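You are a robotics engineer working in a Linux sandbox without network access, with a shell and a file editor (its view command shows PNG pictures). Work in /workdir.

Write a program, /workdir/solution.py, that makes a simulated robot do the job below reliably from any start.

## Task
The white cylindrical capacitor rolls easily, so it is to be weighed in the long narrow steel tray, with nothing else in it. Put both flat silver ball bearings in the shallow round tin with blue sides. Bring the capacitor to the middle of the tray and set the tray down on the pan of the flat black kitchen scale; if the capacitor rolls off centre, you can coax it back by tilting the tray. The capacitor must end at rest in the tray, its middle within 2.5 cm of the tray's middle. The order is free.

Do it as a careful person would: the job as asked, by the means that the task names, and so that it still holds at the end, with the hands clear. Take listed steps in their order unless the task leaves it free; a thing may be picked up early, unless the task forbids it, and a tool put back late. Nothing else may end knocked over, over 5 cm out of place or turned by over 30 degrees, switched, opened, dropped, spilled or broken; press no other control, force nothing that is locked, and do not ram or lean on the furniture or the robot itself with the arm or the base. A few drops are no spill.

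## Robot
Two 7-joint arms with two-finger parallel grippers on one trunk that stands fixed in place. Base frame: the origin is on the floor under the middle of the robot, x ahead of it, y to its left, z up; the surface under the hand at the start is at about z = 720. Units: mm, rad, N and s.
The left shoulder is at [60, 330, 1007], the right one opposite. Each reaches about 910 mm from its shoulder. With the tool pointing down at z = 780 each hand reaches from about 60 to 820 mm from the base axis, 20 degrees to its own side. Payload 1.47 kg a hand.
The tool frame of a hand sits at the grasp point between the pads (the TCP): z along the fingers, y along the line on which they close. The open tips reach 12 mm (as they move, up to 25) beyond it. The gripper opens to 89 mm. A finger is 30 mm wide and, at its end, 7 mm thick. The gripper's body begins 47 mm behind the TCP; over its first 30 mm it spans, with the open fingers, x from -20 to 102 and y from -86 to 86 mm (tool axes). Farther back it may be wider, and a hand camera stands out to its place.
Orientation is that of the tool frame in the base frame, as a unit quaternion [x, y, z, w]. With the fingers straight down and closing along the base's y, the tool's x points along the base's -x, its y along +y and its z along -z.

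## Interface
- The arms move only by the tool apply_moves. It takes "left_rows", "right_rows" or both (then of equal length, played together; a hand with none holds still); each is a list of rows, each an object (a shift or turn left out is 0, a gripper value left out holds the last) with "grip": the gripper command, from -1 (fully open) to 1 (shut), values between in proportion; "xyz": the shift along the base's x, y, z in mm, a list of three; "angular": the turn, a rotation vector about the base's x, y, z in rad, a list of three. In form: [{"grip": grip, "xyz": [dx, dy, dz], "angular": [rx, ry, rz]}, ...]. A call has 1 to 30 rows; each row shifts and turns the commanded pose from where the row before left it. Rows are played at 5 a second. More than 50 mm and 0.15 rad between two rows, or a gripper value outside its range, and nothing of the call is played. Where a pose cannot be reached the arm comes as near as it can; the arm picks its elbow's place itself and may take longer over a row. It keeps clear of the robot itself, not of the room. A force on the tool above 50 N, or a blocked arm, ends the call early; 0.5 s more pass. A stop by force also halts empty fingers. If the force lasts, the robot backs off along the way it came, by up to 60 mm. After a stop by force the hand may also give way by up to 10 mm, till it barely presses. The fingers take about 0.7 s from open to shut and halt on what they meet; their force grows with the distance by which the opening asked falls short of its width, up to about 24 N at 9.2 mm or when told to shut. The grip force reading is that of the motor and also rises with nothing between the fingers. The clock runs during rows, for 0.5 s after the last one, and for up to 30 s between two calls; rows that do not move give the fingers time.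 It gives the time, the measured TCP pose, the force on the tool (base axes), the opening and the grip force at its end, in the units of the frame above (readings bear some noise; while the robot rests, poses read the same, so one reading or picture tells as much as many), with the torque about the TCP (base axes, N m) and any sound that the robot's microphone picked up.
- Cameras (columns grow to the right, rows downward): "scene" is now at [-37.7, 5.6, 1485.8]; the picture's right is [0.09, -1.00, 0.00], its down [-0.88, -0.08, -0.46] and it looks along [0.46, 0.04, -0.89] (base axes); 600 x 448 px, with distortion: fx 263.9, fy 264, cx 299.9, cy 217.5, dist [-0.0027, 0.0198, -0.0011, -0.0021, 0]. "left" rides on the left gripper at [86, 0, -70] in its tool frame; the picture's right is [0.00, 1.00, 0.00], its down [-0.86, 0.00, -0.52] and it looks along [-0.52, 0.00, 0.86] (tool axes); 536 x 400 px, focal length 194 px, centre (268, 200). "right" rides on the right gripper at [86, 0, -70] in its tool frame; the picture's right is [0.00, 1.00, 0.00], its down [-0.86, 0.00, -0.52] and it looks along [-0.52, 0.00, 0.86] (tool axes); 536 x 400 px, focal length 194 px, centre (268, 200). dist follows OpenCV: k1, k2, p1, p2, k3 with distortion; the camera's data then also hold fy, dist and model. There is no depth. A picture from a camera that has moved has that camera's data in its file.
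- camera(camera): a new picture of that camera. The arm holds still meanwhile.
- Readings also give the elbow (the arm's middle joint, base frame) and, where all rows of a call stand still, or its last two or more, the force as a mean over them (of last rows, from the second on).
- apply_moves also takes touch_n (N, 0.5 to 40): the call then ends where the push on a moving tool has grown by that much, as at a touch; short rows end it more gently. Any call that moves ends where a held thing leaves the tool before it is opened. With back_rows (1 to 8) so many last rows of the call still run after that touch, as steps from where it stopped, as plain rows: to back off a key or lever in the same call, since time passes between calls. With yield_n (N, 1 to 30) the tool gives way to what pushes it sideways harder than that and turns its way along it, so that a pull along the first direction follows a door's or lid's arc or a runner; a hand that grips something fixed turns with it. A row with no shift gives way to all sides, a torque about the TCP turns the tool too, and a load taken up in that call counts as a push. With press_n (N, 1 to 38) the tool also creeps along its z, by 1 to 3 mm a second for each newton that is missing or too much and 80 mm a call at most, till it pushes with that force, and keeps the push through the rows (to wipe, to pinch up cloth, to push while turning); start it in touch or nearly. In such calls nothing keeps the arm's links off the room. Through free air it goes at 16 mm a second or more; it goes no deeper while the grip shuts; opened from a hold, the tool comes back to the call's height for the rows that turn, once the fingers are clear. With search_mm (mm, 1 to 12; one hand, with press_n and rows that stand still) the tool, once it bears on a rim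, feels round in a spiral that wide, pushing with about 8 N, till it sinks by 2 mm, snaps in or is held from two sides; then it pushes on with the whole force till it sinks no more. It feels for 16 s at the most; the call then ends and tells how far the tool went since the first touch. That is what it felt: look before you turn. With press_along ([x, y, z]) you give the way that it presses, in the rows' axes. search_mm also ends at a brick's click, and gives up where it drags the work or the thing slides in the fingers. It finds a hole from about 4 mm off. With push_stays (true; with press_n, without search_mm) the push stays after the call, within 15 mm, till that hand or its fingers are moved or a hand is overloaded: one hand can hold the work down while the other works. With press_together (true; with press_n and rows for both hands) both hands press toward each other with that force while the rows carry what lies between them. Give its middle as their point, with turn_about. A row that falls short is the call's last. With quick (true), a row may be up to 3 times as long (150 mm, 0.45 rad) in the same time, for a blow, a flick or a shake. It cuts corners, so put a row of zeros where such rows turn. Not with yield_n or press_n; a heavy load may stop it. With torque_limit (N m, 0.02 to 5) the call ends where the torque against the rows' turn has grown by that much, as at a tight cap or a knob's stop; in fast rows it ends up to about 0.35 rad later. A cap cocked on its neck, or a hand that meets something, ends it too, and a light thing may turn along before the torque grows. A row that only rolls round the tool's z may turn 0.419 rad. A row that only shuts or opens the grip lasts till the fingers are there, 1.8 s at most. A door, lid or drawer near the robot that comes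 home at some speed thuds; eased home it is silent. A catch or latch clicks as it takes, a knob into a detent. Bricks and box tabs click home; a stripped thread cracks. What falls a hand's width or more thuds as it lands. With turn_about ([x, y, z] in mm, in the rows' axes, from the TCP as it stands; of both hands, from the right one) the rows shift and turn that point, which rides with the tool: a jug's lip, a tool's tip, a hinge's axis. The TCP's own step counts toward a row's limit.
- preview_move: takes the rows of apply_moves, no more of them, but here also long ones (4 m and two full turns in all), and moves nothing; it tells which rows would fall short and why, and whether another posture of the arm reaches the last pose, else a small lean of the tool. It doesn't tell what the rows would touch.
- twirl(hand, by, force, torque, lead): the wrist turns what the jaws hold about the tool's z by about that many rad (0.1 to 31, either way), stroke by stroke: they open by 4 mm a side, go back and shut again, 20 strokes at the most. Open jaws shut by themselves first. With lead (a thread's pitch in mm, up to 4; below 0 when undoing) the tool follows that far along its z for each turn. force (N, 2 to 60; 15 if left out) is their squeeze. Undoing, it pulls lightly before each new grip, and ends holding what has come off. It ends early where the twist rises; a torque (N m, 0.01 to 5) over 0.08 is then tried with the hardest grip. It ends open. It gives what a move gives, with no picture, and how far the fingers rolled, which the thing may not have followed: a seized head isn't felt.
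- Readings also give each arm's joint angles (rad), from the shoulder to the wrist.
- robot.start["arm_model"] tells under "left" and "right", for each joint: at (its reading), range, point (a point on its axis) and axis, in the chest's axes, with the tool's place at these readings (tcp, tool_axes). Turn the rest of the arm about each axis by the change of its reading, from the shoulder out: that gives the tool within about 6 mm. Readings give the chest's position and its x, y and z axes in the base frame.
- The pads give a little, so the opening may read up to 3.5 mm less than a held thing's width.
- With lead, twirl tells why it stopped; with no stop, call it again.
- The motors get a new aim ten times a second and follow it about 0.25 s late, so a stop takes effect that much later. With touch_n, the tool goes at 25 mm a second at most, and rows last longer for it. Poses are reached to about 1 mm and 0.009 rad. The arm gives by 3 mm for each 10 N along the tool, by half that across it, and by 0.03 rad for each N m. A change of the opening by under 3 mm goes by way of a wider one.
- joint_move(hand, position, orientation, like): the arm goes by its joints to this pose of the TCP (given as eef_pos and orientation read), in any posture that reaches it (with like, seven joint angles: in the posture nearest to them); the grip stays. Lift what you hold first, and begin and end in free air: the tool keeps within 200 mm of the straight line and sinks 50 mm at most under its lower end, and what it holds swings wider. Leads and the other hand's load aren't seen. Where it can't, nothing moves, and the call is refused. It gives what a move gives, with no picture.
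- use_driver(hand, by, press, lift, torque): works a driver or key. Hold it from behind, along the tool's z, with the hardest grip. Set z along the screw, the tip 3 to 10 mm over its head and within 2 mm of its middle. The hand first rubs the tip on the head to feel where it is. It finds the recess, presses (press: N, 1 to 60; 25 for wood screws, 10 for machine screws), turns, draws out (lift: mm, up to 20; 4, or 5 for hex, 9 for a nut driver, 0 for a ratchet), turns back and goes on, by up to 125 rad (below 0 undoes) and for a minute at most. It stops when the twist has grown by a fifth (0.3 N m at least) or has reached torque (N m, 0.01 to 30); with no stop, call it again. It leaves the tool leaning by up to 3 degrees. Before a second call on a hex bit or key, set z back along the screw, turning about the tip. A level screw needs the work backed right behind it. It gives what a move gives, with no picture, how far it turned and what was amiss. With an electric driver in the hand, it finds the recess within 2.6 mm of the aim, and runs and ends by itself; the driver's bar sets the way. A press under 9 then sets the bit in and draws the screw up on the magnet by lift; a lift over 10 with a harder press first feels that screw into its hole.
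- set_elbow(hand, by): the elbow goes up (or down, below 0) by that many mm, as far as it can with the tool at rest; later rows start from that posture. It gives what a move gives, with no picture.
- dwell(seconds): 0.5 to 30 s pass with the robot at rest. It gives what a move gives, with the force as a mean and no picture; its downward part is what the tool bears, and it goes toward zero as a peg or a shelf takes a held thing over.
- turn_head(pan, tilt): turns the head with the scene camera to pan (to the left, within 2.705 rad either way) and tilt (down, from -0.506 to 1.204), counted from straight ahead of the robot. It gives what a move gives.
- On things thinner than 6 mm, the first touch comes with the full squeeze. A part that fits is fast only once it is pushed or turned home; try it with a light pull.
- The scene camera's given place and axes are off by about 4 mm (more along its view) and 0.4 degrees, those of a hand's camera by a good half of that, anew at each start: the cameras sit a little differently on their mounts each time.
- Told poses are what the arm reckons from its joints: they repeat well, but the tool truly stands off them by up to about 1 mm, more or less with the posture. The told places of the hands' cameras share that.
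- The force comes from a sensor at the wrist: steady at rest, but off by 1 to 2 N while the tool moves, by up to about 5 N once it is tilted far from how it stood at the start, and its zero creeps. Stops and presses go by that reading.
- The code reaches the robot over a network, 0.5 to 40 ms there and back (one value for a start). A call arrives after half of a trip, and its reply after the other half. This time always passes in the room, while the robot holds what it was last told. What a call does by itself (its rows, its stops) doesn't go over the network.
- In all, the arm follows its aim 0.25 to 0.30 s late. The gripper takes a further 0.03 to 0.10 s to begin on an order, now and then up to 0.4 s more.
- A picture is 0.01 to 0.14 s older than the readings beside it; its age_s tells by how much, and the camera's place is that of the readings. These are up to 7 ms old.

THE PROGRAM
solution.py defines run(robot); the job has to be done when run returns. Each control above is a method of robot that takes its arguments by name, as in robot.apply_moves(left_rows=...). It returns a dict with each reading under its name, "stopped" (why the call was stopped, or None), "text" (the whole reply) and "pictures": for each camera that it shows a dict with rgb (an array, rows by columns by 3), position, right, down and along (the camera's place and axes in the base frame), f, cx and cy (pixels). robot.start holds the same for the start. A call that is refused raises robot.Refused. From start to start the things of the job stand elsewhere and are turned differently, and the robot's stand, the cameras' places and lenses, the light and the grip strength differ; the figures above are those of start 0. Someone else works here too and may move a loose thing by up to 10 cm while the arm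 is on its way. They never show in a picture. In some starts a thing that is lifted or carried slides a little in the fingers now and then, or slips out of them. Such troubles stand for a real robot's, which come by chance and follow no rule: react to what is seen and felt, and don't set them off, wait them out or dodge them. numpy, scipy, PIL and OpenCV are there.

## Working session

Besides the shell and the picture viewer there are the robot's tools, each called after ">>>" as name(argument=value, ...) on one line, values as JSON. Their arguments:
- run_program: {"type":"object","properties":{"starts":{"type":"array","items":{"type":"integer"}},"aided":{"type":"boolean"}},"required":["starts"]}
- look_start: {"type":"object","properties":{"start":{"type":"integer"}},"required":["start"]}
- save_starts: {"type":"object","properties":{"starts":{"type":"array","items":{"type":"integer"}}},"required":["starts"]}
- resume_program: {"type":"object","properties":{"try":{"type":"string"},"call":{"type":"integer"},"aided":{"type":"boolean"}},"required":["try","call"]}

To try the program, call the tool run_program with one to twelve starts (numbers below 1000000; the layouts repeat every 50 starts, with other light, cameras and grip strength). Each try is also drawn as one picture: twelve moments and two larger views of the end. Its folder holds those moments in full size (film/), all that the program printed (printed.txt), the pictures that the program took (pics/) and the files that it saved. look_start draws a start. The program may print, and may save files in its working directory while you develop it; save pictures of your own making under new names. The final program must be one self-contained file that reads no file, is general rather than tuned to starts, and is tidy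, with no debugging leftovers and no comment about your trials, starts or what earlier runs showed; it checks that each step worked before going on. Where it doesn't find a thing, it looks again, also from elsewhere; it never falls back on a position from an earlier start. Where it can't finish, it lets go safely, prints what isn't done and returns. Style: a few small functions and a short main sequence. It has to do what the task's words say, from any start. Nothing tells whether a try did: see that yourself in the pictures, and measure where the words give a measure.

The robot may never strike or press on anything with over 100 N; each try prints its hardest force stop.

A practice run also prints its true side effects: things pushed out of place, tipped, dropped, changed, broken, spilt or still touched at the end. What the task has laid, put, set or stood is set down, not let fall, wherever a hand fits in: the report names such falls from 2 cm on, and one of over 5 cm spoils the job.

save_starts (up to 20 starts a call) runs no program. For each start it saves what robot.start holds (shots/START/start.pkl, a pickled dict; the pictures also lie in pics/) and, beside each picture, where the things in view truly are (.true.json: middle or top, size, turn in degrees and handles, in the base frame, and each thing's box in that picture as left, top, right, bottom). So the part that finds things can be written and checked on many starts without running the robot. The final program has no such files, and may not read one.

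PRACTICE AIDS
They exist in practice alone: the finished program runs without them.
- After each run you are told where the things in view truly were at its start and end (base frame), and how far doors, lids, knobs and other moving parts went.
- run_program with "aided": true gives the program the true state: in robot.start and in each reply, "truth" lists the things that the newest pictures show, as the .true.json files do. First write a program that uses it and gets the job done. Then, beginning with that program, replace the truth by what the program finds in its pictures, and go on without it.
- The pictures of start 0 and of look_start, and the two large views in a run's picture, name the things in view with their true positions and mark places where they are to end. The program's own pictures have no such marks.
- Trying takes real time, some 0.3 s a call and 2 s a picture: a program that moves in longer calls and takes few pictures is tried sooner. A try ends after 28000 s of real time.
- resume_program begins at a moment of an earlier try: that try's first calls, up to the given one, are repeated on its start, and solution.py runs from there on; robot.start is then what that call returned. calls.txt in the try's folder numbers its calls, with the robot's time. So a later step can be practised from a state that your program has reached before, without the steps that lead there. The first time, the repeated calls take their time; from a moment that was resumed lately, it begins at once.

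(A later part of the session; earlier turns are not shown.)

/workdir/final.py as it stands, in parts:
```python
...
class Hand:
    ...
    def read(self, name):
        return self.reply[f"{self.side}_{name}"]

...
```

>>> run_program(starts=[141,216,148,225,133], aided=true)

```text
start 141: the program ran to its end; ended at 413 s after 237 calls; force stops 0; side effects: none; picture: runs/045_start141/film.png
truly, at the start (base frame, mm): ball bearing middle [772.0, 27.0, 727.0], turned 104.0 degrees; shallow liner tin middle [523.0, 106.0, 731.0], turned -88.0 degrees; ball bearing middle [786.0, -31.0, 727.0], turned 104.0 degrees; new fan capacitor middle [734.0, 142.0, 734.0], turned 104.0 degrees; steel iron tray top [767.0, 46.0, 722.0], turned 104.0 degrees; steel iron tray middle [767.0, 46.0, 727.0], turned 104.0 degrees; kitchen scale pan top [702.0, -220.0, 738.0], turned 90.0 degrees; open varnish tin middle [535.0, -290.0, 763.0], turned 90.0 degrees; steel varnish cup middle [535.0, -180.0, 751.0], turned 90.0 degrees; fibre slot wedge middle [508.0, 189.0, 721.0], turned 104.0 degrees; fibre slot wedge middle [527.0, 185.0, 721.0], turned 96.0 degrees; fibre slot wedge middle [546.0, 189.0, 721.0], turned 88.0 degrees; kitchen scale middle [720.0, -220.0, 729.0], turned 90.0 degrees; insulation film square middle [507.0, 328.0, 720.0], its own corners [[522.0, 322.0, 720.0], [514.0, 343.0, 720.0], [492.0, 335.0, 720.0], [500.0, 313.0, 720.0]], 100% lying open; fibre slot wedge middle [565.0, 185.0, 721.0], turned 80.0 degrees; insulation film square middle [545.0, 320.0, 720.0], its own corners [[550.0, 304.0, 720.0], [561.0, 324.0, 720.0], [540.0, 336.0, 720.0], [529.0, 316.0, 720.0]], 100% lying open
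truly, at the end (base frame, mm): ball bearing middle [514.0, 89.0, 729.0], turned -175.0 degrees; shallow liner tin middle [525.0, 104.0, 731.0], turned -90.0 degrees; ball bearing middle [535.0, 119.0, 729.0], turned -12.0 degrees; new fan capacitor middle [702.0, -218.0, 752.0], turned 90.0 degrees; steel iron tray top [703.0, -218.0, 740.0], turned 90.0 degrees; steel iron tray middle [703.0, -218.0, 745.0], turned 90.0 degrees; kitchen scale pan top [702.0, -220.0, 738.0], turned 90.0 degrees; open varnish tin middle [535.0, -290.0, 763.0], turned 90.0 degrees; insulation film square middle [545.0, 392.0, 720.0], its own corners [[558.0, 382.0, 720.0], [556.0, 405.0, 720.0], [532.0, 403.0, 720.0], [534.0, 380.0, 720.0]], 100% lying open; insulation film square middle [545.0, 356.0, 720.0], its own corners [[554.0, 342.0, 720.0], [559.0, 365.0, 720.0], [536.0, 370.0, 720.0], [531.0, 348.0, 720.0]], 100% lying open; insulation film square middle [507.0, 400.0, 720.0], its own corners [[523.0, 403.0, 720.0], [504.0, 417.0, 720.0], [491.0, 397.0, 720.0], [509.0, 384.0, 720.0]], 100% lying open; insulation film square middle [507.0, 364.0, 720.0], its own corners [[523.0, 363.0, 720.0], [509.0, 381.0, 720.0], [490.0, 366.0, 720.0], [504.0, 348.0, 720.0]], 100% lying open; insulation film square middle [545.0, 320.0, 720.0], its own corners [[550.0, 304.0, 720.0], [561.0, 324.0, 720.0], [540.0, 336.0, 720.0], [529.0, 316.0, 720.0]], 100% lying open; insulation film square middle [507.0, 328.0, 720.0], its own corners [[522.0, 322.0, 720.0], [514.0, 343.0, 720.0], [492.0, 335.0, 720.0], [500.0, 313.0, 720.0]], 100% lying open; pressboard terminal plate middle [710.0, -420.0, 722.0], turned 90.0 degrees; bearing cup middle [615.0, 528.0, 728.0], turned 90.0 degrees
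truly, parts that move: kitchen scale tare button slides from 0 (shut) to 2 (open) mm: -0 at the start, -0 to -0 on the way, -0 at the end
Done.

start 216: the program ran to its end; ended at 584 s after 338 calls; force stops 0; side effects: none; picture: runs/045_start216/film.png
truly, at the start (base frame, mm): ball bearing middle [786.0, 68.0, 727.0], turned 51.0 degrees; shallow liner tin middle [606.0, 106.0, 731.0], turned -120.0 degrees; ball bearing middle [748.0, 21.0, 727.0], turned 51.0 degrees; new fan capacitor middle [856.0, 167.0, 734.0], turned 51.0 degrees; steel iron tray top [799.0, 83.0, 722.0], turned 51.0 degrees; steel iron tray middle [799.0, 83.0, 727.0], turned 51.0 degrees; kitchen scale pan top [752.0, -220.0, 738.0], turned 90.0 degrees; fan rotor middle [370.0, 219.0, 743.0], turned 90.0 degrees; motor shell middle [370.0, -160.0, 734.0], turned 90.0 degrees; rewound round stator middle [370.0, -20.0, 738.0], turned 90.0 degrees; steel varnish cup middle [585.0, -180.0, 751.0], turned 90.0 degrees; fibre slot wedge middle [558.0, 189.0, 721.0], turned 104.0 degrees; wiping rag middle [584.0, -27.0, 723.0], its own corners [[645.0, -91.0, 723.0], [634.0, 38.0, 723.0], [526.0, 35.0, 724.0], [537.0, -94.0, 723.0]], 100% lying open; open varnish tin middle [585.0, -290.0, 763.0], turned 90.0 degrees; insulation film square middle [557.0, 328.0, 720.0], its own corners [[572.0, 322.0, 720.0], [564.0, 343.0, 720.0], [542.0, 334.0, 720.0], [550.0, 313.0, 720.0]], 100% lying open; insulation film square middle [595.0, 320.0, 720.0], its own corners [[600.0, 304.0, 720.0], [611.0, 324.0, 720.0], [590.0, 336.0, 720.0], [579.0, 316.0, 720.0]], 100% lying open
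truly, at the end (base frame, mm): ball bearing middle [594.0, 88.0, 729.0], turned 125.0 degrees; shallow liner tin middle [604.0, 103.0, 731.0], turned -119.0 degrees; ball bearing middle [614.0, 118.0, 729.0], turned -45.0 degrees; new fan capacitor middle [754.0, -214.0, 753.0], turned 110.0 degrees; steel iron tray top [751.0, -215.0, 740.0], turned 110.0 degrees; steel iron tray middle [751.0, -215.0, 745.0], turned 110.0 degrees; kitchen scale pan top [752.0, -220.0, 738.0], turned 90.0 degrees; open varnish tin middle [585.0, -290.0, 763.0], turned 90.0 degrees; insulation film square middle [595.0, 392.0, 720.0], its own corners [[608.0, 381.0, 720.0], [606.0, 404.0, 720.0], [582.0, 403.0, 720.0], [584.0, 380.0, 720.0]], 100% lying open; insulation film square middle [557.0, 400.0, 720.0], its own corners [[573.0, 403.0, 720.0], [554.0, 416.0, 720.0], [541.0, 397.0, 720.0], [560.0, 384.0, 720.0]], 100% lying open; insulation film square middle [595.0, 356.0, 720.0], its own corners [[604.0, 342.0, 720.0], [609.0, 365.0, 720.0], [586.0, 370.0, 720.0], [581.0, 348.0, 720.0]], 100% lying open; insulation film square middle [557.0, 364.0, 720.0], its own corners [[574.0, 362.0, 720.0], [559.0, 380.0, 720.0], [540.0, 366.0, 720.0], [555.0, 348.0, 720.0]], 100% lying open; insulation film square middle [557.0, 328.0, 720.0], its own corners [[572.0, 322.0, 720.0], [564.0, 343.0, 720.0], [542.0, 334.0, 720.0], [550.0, 313.0, 720.0]], 100% lying open; insulation film square middle [595.0, 320.0, 720.0], its own corners [[600.0, 304.0, 720.0], [611.0, 324.0, 720.0], [590.0, 336.0, 720.0], [579.0, 316.0, 720.0]], 100% lying open; bearing cup middle [665.0, 528.0, 728.0], turned 90.0 degrees; pressboard terminal plate middle [760.0, -420.0, 722.0], turned 90.0 degrees
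truly, parts that move: kitchen scale tare button slides from 0 (shut) to 2 (open) mm: -0 at the start, -0 to -0 on the way, -0 at the end
tray_on_scale: stopped in row 12 (right hand): the held thing left the tool; the commanded pose is now the measured one
tray_on_scale: the fingers lost their hold
Done.

start 148: the program ran to its end; ended at 449 s after 263 calls; force stops 0; side effects: none; picture: runs/045_start148/film.png
truly, at the start (base frame, mm): ball bearing middle [756.0, 65.0, 727.0], turned 45.0 degrees; shallow liner tin middle [554.0, 98.0, 731.0], turned 119.0 degrees; ball bearing middle [713.0, 23.0, 727.0], turned 45.0 degrees; new fan capacitor middle [836.0, 157.0, 734.0], turned 45.0 degrees; steel iron tray top [770.0, 79.0, 722.0], turned 45.0 degrees; steel iron tray middle [770.0, 79.0, 727.0], turned 45.0 degrees; kitchen scale pan top [702.0, -220.0, 738.0], turned 90.0 degrees; fibre slot wedge middle [508.0, 189.0, 721.0], turned 104.0 degrees; fibre slot wedge middle [527.0, 185.0, 721.0], turned 96.0 degrees; fibre slot wedge middle [546.0, 189.0, 721.0], turned 88.0 degrees; fibre slot wedge middle [565.0, 185.0, 721.0], turned 80.0 degrees; insulation film square middle [507.0, 328.0, 720.0], its own corners [[522.0, 322.0, 720.0], [514.0, 343.0, 720.0], [492.0, 335.0, 720.0], [500.0, 313.0, 720.0]], 100% lying open; insulation film square middle [545.0, 320.0, 720.0], its own corners [[550.0, 304.0, 720.0], [561.0, 324.0, 720.0], [540.0, 336.0, 720.0], [529.0, 316.0, 720.0]], 100% lying open; fan rotor middle [320.0, 219.0, 743.0], turned 90.0 degrees; insulation film square middle [507.0, 364.0, 720.0], its own corners [[523.0, 363.0, 720.0], [509.0, 381.0, 720.0], [490.0, 366.0, 720.0], [504.0, 348.0, 720.0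]], 100% lying open; insulation film square middle [545.0, 356.0, 720.0], its own corners [[554.0, 342.0, 720.0], [559.0, 365.0, 720.0], [536.0, 370.0, 720.0], [531.0, 348.0, 720.0]], 100% lying open
truly, at the end (base frame, mm): ball bearing middle [546.0, 78.0, 729.0], turned 116.0 degrees; shallow liner tin middle [554.0, 95.0, 731.0], turned 119.0 degrees; ball bearing middle [561.0, 110.0, 729.0], turned -40.0 degrees; new fan capacitor middle [700.0, -218.0, 753.0], turned 101.0 degrees; steel iron tray top [702.0, -217.0, 740.0], turned 100.0 degrees; steel iron tray middle [702.0, -217.0, 745.0], turned 100.0 degrees; kitchen scale pan top [702.0, -220.0, 738.0], turned 90.0 degrees; open varnish tin middle [535.0, -290.0, 763.0], turned 90.0 degrees; insulation film square middle [545.0, 392.0, 720.0], its own corners [[558.0, 382.0, 720.0], [556.0, 405.0, 720.0], [532.0, 403.0, 720.0], [534.0, 380.0, 720.0]], 100% lying open; insulation film square middle [545.0, 356.0, 720.0], its own corners [[554.0, 342.0, 720.0], [559.0, 365.0, 720.0], [536.0, 370.0, 720.0], [531.0, 348.0, 720.0]], 100% lying open; insulation film square middle [507.0, 400.0, 720.0], its own corners [[523.0, 403.0, 720.0], [504.0, 417.0, 720.0], [491.0, 397.0, 720.0], [509.0, 384.0, 720.0]], 100% lying open; insulation film square middle [507.0, 364.0, 720.0], its own corners [[523.0, 363.0, 720.0], [509.0, 381.0, 720.0], [490.0, 366.0, 720.0], [504.0, 348.0, 720.0]], 100% lying open; insulation film square middle [545.0, 320.0, 720.0], its own corners [[550.0, 304.0, 720.0], [561.0, 324.0, 720.0], [540.0, 336.0, 720.0], [529.0, 316.0, 720.0]], 100% lying open; insulation film square middle [507.0, 328.0, 720.0], its own corners [[522.0, 322.0, 720.0], [514.0, 343.0, 720.0], [492.0, 335.0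, 720.0], [500.0, 313.0, 720.0]], 100% lying open; bearing cup middle [615.0, 528.0, 728.0], turned 90.0 degrees; pressboard terminal plate middle [710.0, -420.0, 722.0], turned 90.0 degrees
truly, parts that move: kitchen scale tare button slides from 0 (shut) to 2 (open) mm: -0 at the start, -0 to -0 on the way, -0 at the end; vice jaw slides from 0 (shut) to 80 (open) mm: 0 at the start, 0 to 0 on the way, 0 at the end
Done.

start 225: the program ran to its end; ended at 528 s after 305 calls; force stops 0; side effects: none; picture: runs/045_start225/film.png
truly, at the start (base frame, mm): ball bearing middle [789.0, -17.0, 727.0], turned 91.0 degrees; shallow liner tin middle [581.0, 46.0, 731.0], turned -95.0 degrees; ball bearing middle [791.0, -77.0, 727.0], turned 91.0 degrees; new fan capacitor middle [778.0, 104.0, 734.0], turned 91.0 degrees; steel iron tray top [789.0, 3.0, 722.0], turned 91.0 degrees; steel iron tray middle [789.0, 3.0, 727.0], turned 91.0 degrees; kitchen scale pan top [702.0, -270.0, 738.0], turned 90.0 degrees; steel varnish cup middle [535.0, -230.0, 751.0], turned 90.0 degrees; open varnish tin middle [535.0, -340.0, 763.0], turned 90.0 degrees; insulation film square middle [545.0, 270.0, 720.0], its own corners [[550.0, 254.0, 720.0], [561.0, 274.0, 720.0], [540.0, 286.0, 720.0], [529.0, 266.0, 720.0]], 100% lying open; insulation film square middle [507.0, 278.0, 720.0], its own corners [[522.0, 272.0, 720.0], [514.0, 293.0, 720.0], [492.0, 285.0, 720.0], [500.0, 263.0, 720.0]], 100% lying open; insulation film square middle [545.0, 306.0, 720.0], its own corners [[554.0, 292.0, 720.0], [559.0, 315.0, 720.0], [536.0, 320.0, 720.0], [531.0, 298.0, 720.0]], 100% lying open; fibre slot wedge middle [546.0, 139.0, 721.0], turned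 88.0 degrees; fibre slot wedge middle [565.0, 135.0, 721.0], turned 80.0 degrees; fibre slot wedge middle [527.0, 135.0, 721.0], turned 96.0 degrees; fibre slot wedge middle [508.0, 139.0, 721.0], turned 104.0 degrees
truly, at the end (base frame, mm): ball bearing middle [591.0, 28.0, 729.0], turned 173.0 degrees; shallow liner tin middle [583.0, 44.0, 731.0], turned -95.0 degrees; ball bearing middle [575.0, 59.0, 729.0], turned 16.0 degrees; new fan capacitor middle [704.0, -266.0, 752.0], turned 100.0 degrees; steel iron tray top [704.0, -266.0, 740.0], turned 100.0 degrees; steel iron tray middle [704.0, -266.0, 745.0], turned 100.0 degrees; kitchen scale pan top [702.0, -270.0, 738.0], turned 90.0 degrees; open varnish tin middle [535.0, -340.0, 763.0], turned 90.0 degrees; bearing cup middle [615.0, 478.0, 728.0], turned 90.0 degrees; insulation film square middle [545.0, 342.0, 720.0], its own corners [[558.0, 332.0, 720.0], [556.0, 355.0, 720.0], [532.0, 353.0, 720.0], [534.0, 330.0, 720.0]], 100% lying open; insulation film square middle [507.0, 350.0, 720.0], its own corners [[523.0, 353.0, 720.0], [504.0, 367.0, 720.0], [491.0, 347.0, 720.0], [509.0, 334.0, 720.0]], 100% lying open; insulation film square middle [545.0, 306.0, 720.0], its own corners [[554.0, 292.0, 720.0], [559.0, 315.0, 720.0], [536.0, 320.0, 720.0], [531.0, 298.0, 720.0]], 100% lying open; insulation film square middle [507.0, 314.0, 720.0], its own corners [[523.0, 313.0, 720.0], [509.0, 331.0, 720.0], [490.0, 316.0, 720.0], [505.0, 298.0, 720.0]], 100% lying open; small motor rotor middle [731.0, 404.0, 740.0], turned 152.0 degrees; wooden tool handle middle [647.0, 536.0, 733.0], turned -168.0 degrees; pressboard terminal plate middle [710.0, -470.0, 722.0], turned 90.0 degrees
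truly, parts that move: kitchen scale tare button slides from 0 (shut) to 2 (open) mm: -0 at the start, -0 to -0 on the way, -0 at the end
tray_on_scale: stopped in row 5 (left hand): the held thing left the tool; the commanded pose is now the measured one
Done.

start 133: the program ran to its end; ended at 501 s after 307 calls; force stops 0; side effects: none; picture: runs/045_start133/film.png
truly, at the start (base frame, mm): ball bearing middle [837.0, 39.0, 727.0], turned 84.0 degrees; shallow liner tin middle [687.0, 128.0, 731.0], turned -50.0 degrees; ball bearing middle [831.0, -20.0, 727.0], turned 84.0 degrees; new fan capacitor middle [841.0, 161.0, 734.0], turned 84.0 degrees; steel iron tray top [839.0, 59.0, 722.0], turned 84.0 degrees; steel iron tray middle [839.0, 59.0, 727.0], turned 84.0 degrees; kitchen scale pan top [752.0, -220.0, 738.0], turned 90.0 degrees; steel varnish cup middle [585.0, -180.0, 751.0], turned 90.0 degrees; open varnish tin middle [585.0, -290.0, 763.0], turned 90.0 degrees; kitchen scale middle [770.0, -220.0, 729.0], turned 90.0 degrees; wiping rag middle [584.0, -27.0, 723.0], its own corners [[645.0, -90.0, 723.0], [634.0, 38.0, 723.0], [526.0, 35.0, 724.0], [537.0, -93.0, 723.0]], 100% lying open; fan rotor middle [370.0, 219.0, 743.0], turned 90.0 degrees; motor shell middle [370.0, -160.0, 734.0], turned 90.0 degrees; kitchen scale tare button middle [856.0, -165.0, 739.0], slid to -0.0 (shut 0.0, open 2.0); pressboard terminal plate middle [760.0, -420.0, 722.0], turned 90.0 degrees; fibre slot wedge middle [558.0, 189.0, 721.0], turned 104.0 degrees
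truly, at the end (base frame, mm): ball bearing middle [679.0, 107.0, 729.0], turned 165.0 degrees; shallow liner tin middle [686.0, 124.0, 731.0], turned -49.0 degrees; ball bearing middle [693.0, 139.0, 729.0], turned 8.0 degrees; new fan capacitor middle [751.0, -217.0, 753.0], turned 109.0 degrees; steel iron tray top [754.0, -216.0, 740.0], turned 109.0 degrees; steel iron tray middle [754.0, -216.0, 745.0], turned 109.0 degrees; kitchen scale pan top [752.0, -220.0, 738.0], turned 90.0 degrees; open varnish tin middle [585.0, -290.0, 763.0], turned 90.0 degrees; insulation film square middle [595.0, 392.0, 720.0], its own corners [[608.0, 382.0, 720.0], [606.0, 405.0, 720.0], [582.0, 403.0, 720.0], [584.0, 380.0, 720.0]], 100% lying open; insulation film square middle [557.0, 400.0, 720.0], its own corners [[573.0, 403.0, 720.0], [554.0, 417.0, 720.0], [541.0, 397.0, 720.0], [559.0, 384.0, 720.0]], 100% lying open; insulation film square middle [595.0, 356.0, 720.0], its own corners [[604.0, 342.0, 720.0], [609.0, 365.0, 720.0], [586.0, 370.0, 720.0], [581.0, 348.0, 720.0]], 100% lying open; insulation film square middle [557.0, 364.0, 720.0], its own corners [[573.0, 363.0, 720.0], [559.0, 381.0, 720.0], [540.0, 366.0, 720.0], [554.0, 348.0, 720.0]], 100% lying open; insulation film square middle [557.0, 328.0, 720.0], its own corners [[572.0, 322.0, 720.0], [564.0, 343.0, 720.0], [542.0, 335.0, 720.0], [550.0, 313.0, 720.0]], 100% lying open; insulation film square middle [595.0, 320.0, 720.0], its own corners [[600.0, 304.0, 720.0], [611.0, 324.0, 720.0], [590.0, 336.0, 720.0], [579.0, 316.0, 720.0]], 100% lying open; bearing cup middle [665.0, 528.0, 728.0], turned 90.0 degrees; pressboard terminal plate middle [760.0, -420.0, 722.0], turned 90.0 degrees
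truly, parts that move: kitchen scale tare button slides from 0 (shut) to 2 (open) mm: -0 at the start, -0 to -0 on the way, -0 at the end; vice jaw slides from 0 (shut) to 80 (open) mm: 0 at the start, 0 to 0 on the way, 0 at the end
Done.
```

```bash
cd /workdir; for d in runs/045_*; do echo $d; grep -A3 -E "seize .* w 5" $d/log.txt | grep -v "_t=\| t=" | cut -c1-170; done
```

```text
runs/045_start133
  seize left [-0,-5,8] [-1,18,-0] cost 34 dz 3.5 w 52.1 f 27.3 q [0.3, 1.0, -0.1]
  release left [794.7,70.5,731.6] w 52.1 fz 0.0
      true 41 {'capacitor': '[802,70,735,88,0]'}
--
  seize right [-0,-2,5] [19,6,-0] cost 21 dz 3.7 w 52.1 f 27.7 q [0.1, 1.1, 0.1]
  release right [755.1,-215.8,746.3] w 52.1 fz 0.6
      true 53 {'capacitor': '[766,-212,753,109,0]'}
--
  seize right [-0,-1,4] [18,3,0] cost 18 dz 4.0 w 52.1 f 27.6 q [0.1, 1.1, 0.1]
  release right [755.2,-216.7,746] w 52.1 fz 0.4
    search tray #56+1 [753.5,-216,738,108.8] err 0.5
--
  seize right [0,-1,4] [19,3,0] cost 18 dz 3.8 w 52.1 f 27.5 q [0.1, 1.1, 0.1]
  release right [754.3,-215.7,744.6] w 52.1 fz 0.4
      true 59 {'capacitor': '[770,-210,753,109,0]'}
--
  seize right [-0,-1,4] [18,3,-0] cost 18 dz 3.6 w 52.1 f 27.6 q [0.1, 1.1, 0.1]
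  release right [754,-215.9,745.6] w 52.1 fz 0.4
      true 62 {'capacitor': '[751,-217,753,109,0]'}
runs/045_start141
  seize right [0,8,3] [-0,0,0] cost 43 dz 3.6 w 52.1 f 28.6 q [0.2, 1.0, -0.1]
  release right [696.8,-218.8,744.9] w 52.1 fz 1.3
      true 46 {'capacitor': '[702,-218,752,90,0]'}
runs/045_start148
  seize left [-0,-6,10] [-45,27,0] cost 44 dz 4.2 w 52.0 f 28.1 q [0.1, 1.2, 0.1]
  release left [775.5,74.1,734.8] w 52.0 fz 0.9
      true 34 {'capacitor': '[771,78,734,44,0]'}
--
  seize right [-0,8,3] [8,0,0] cost 23 dz 4.6 w 52.8 f 28.4 q [0.2, 0.9, -0.0]
  release right [694,-218.7,745.8] w 52.8 fz 0.4
      true 53 {'capacitor': '[700,-218,753,101,0]'}
runs/045_start216
  seize left [-0,-7,10] [-38,30,-0] cost 46 dz 4.5 w 52.1 f 28.3 q [0.1, 1.3, 0.1]
  release left [804,76.4,735.3] w 52.1 fz 0.5
      true 36 {'capacitor': '[793,85,735,51,0]'}
--
  seize right [-0,-1,4] [20,3,0] cost 19 dz 3.4 w 52.1 f 28.2 q [0.2, 1.1, 0.0]
  release right [750.5,-216.1,745.3] w 52.1 fz 0.5
      true 69 {'capacitor': '[754,-214,753,110,0]'}
runs/045_start225
  seize left [-0,-6,10] [2,27,0] cost 43 dz 4.7 w 52.0 f 27.9 q [0.4, 1.0, -0.1]
  release left [794.5,2.3,735.3] w 52.0 fz 0.4
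      true 35 {'capacitor': '[788,3,734,91,0]'}
--
  seize right [-0,8,3] [10,0,0] cost 31 dz 4.0 w 52.0 f 27.8 q [0.1, 0.9, -0.0]
  release right [697.1,-266.4,744.9] w 52.0 fz 0.4
      true 59 {'capacitor': '[704,-266,752,100,0]'}
```

>>> resume_program(try="044_start141", call=128, aided=true)

```text
start 141: the program ran to its end; ended at 569 s after 194 calls; force stops 0; side effects: none; picture: runs/046_start141/film.png
truly, at the start (base frame, mm): ball bearing middle [772.0, 27.0, 727.0], turned 104.0 degrees; shallow liner tin middle [523.0, 106.0, 731.0], turned -88.0 degrees; ball bearing middle [786.0, -31.0, 727.0], turned 104.0 degrees; new fan capacitor middle [734.0, 142.0, 734.0], turned 104.0 degrees; steel iron tray top [767.0, 46.0, 722.0], turned 104.0 degrees; steel iron tray middle [767.0, 46.0, 727.0], turned 104.0 degrees; kitchen scale pan top [702.0, -220.0, 738.0], turned 90.0 degrees; open varnish tin middle [535.0, -290.0, 763.0], turned 90.0 degrees; steel varnish cup middle [535.0, -180.0, 751.0], turned 90.0 degrees; fibre slot wedge middle [508.0, 189.0, 721.0], turned 104.0 degrees; fibre slot wedge middle [527.0, 185.0, 721.0], turned 96.0 degrees; fibre slot wedge middle [546.0, 189.0, 721.0], turned 88.0 degrees; kitchen scale middle [720.0, -220.0, 729.0], turned 90.0 degrees; insulation film square middle [507.0, 328.0, 720.0], its own corners [[522.0, 322.0, 720.0], [514.0, 343.0, 720.0], [492.0, 335.0, 720.0], [500.0, 313.0, 720.0]], 100% lying open; fibre slot wedge middle [565.0, 185.0, 721.0], turned 80.0 degrees; insulation film square middle [545.0, 320.0, 720.0], its own corners [[550.0, 304.0, 720.0], [561.0, 324.0, 720.0], [540.0, 336.0, 720.0], [529.0, 316.0, 720.0]], 100% lying open
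truly, at the end (base frame, mm): ball bearing middle [513.0, 90.0, 729.0], turned -173.0 degrees; shallow liner tin middle [524.0, 105.0, 731.0], turned -90.0 degrees; ball bearing middle [536.0, 118.0, 729.0], turned -1.0 degrees; new fan capacitor middle [708.0, -219.0, 753.0], turned 90.0 degrees; steel iron tray top [703.0, -219.0, 740.0], turned 90.0 degrees; steel iron tray middle [703.0, -219.0, 745.0], turned 90.0 degrees; kitchen scale pan top [702.0, -220.0, 738.0], turned 90.0 degrees; open varnish tin middle [535.0, -290.0, 763.0], turned 90.0 degrees; insulation film square middle [545.0, 392.0, 720.0], its own corners [[558.0, 382.0, 720.0], [556.0, 405.0, 720.0], [532.0, 403.0, 720.0], [534.0, 380.0, 720.0]], 100% lying open; insulation film square middle [545.0, 356.0, 720.0], its own corners [[554.0, 342.0, 720.0], [559.0, 365.0, 720.0], [536.0, 370.0, 720.0], [531.0, 348.0, 720.0]], 100% lying open; insulation film square middle [507.0, 400.0, 720.0], its own corners [[523.0, 403.0, 720.0], [504.0, 417.0, 720.0], [491.0, 397.0, 720.0], [509.0, 384.0, 720.0]], 100% lying open; insulation film square middle [507.0, 364.0, 720.0], its own corners [[523.0, 363.0, 720.0], [509.0, 381.0, 720.0], [490.0, 366.0, 720.0], [504.0, 348.0, 720.0]], 100% lying open; insulation film square middle [545.0, 320.0, 720.0], its own corners [[550.0, 304.0, 720.0], [561.0, 324.0, 720.0], [540.0, 336.0, 720.0], [529.0, 316.0, 720.0]], 100% lying open; insulation film square middle [507.0, 328.0, 720.0], its own corners [[522.0, 322.0, 720.0], [514.0, 343.0, 720.0], [492.0, 335.0, 720.0], [500.0, 313.0, 720.0]], 100% lying open; pressboard terminal plate middle [710.0, -420.0, 722.0], turned 90.0 degrees; bearing cup middle [615.0, 528.0, 728.0], turned 90.0 degrees
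truly, parts that move: kitchen scale tare button slides from 0 (shut) to 2 (open) mm: -0 at the start, -0 to -0 on the way, -0 at the end
Done.
```

```bash
cd /workdir; grep -B2 -A4 -E "seize .* w (5|2[345])" runs/046_start141/log.txt | cut -c1-190
```

```text
    search capacitor #25+1 [731.7,142.3,720,104] err 1.5
    confirm capacitor #26 [731.4,143.6,720,104] err 2.6
  seize left [0,-4,7] [14,15,-0] cost 31 dz 0.7 w 52.1 f 28.2 q [0.4, 0.9, -0.1]
  release left [770.6,49.4,727.7] w 52.1 fz -0.1
tray_on_scale t=419
      true 27 {'capacitor': '[766,47,734,104,0]'}
    search scale #27+1 [702,-217,720,0] err 3.0
--
    search capacitor #37+1 [735.5,-218.5,738,90] err 2.5
    confirm capacitor #38 [735.5,-218,738,90] err 2.5
  seize right [-0,8,3] [-0,0,-0] cost 38 dz 4.0 w 52.1 f 27.9 q [0.2, 1.0, -0.0]
  release right [695.2,-218.8,745.4] w 52.1 fz 1.3
capacitor_in_middle t=533
      true 39 {'capacitor': '[708,-219,753,90,0]'}
    search tray #39+1 [703,-218.5,738,90] err 0.5
```

```bash
cd /workdir; cp final.py solution.py; cp final.py final_v8.py; python3 -c "import ast;ast.parse(open('solution.py').read())"; grep -nE "open\(|pickle|truth|import " solution.py; python3 -m pyflakes solution.py 2>&1 | head; ls runs | grep -E "start10[0-9][0-9]$"
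```

```text
6:from collections import namedtuple
7:from contextlib import suppress
8:from itertools import product
10:import cv2
11:import numpy as np
12:from scipy.optimize import least_squares
13:from scipy.spatial.transform import Rotation
python3.13: No module named pyflakes
```

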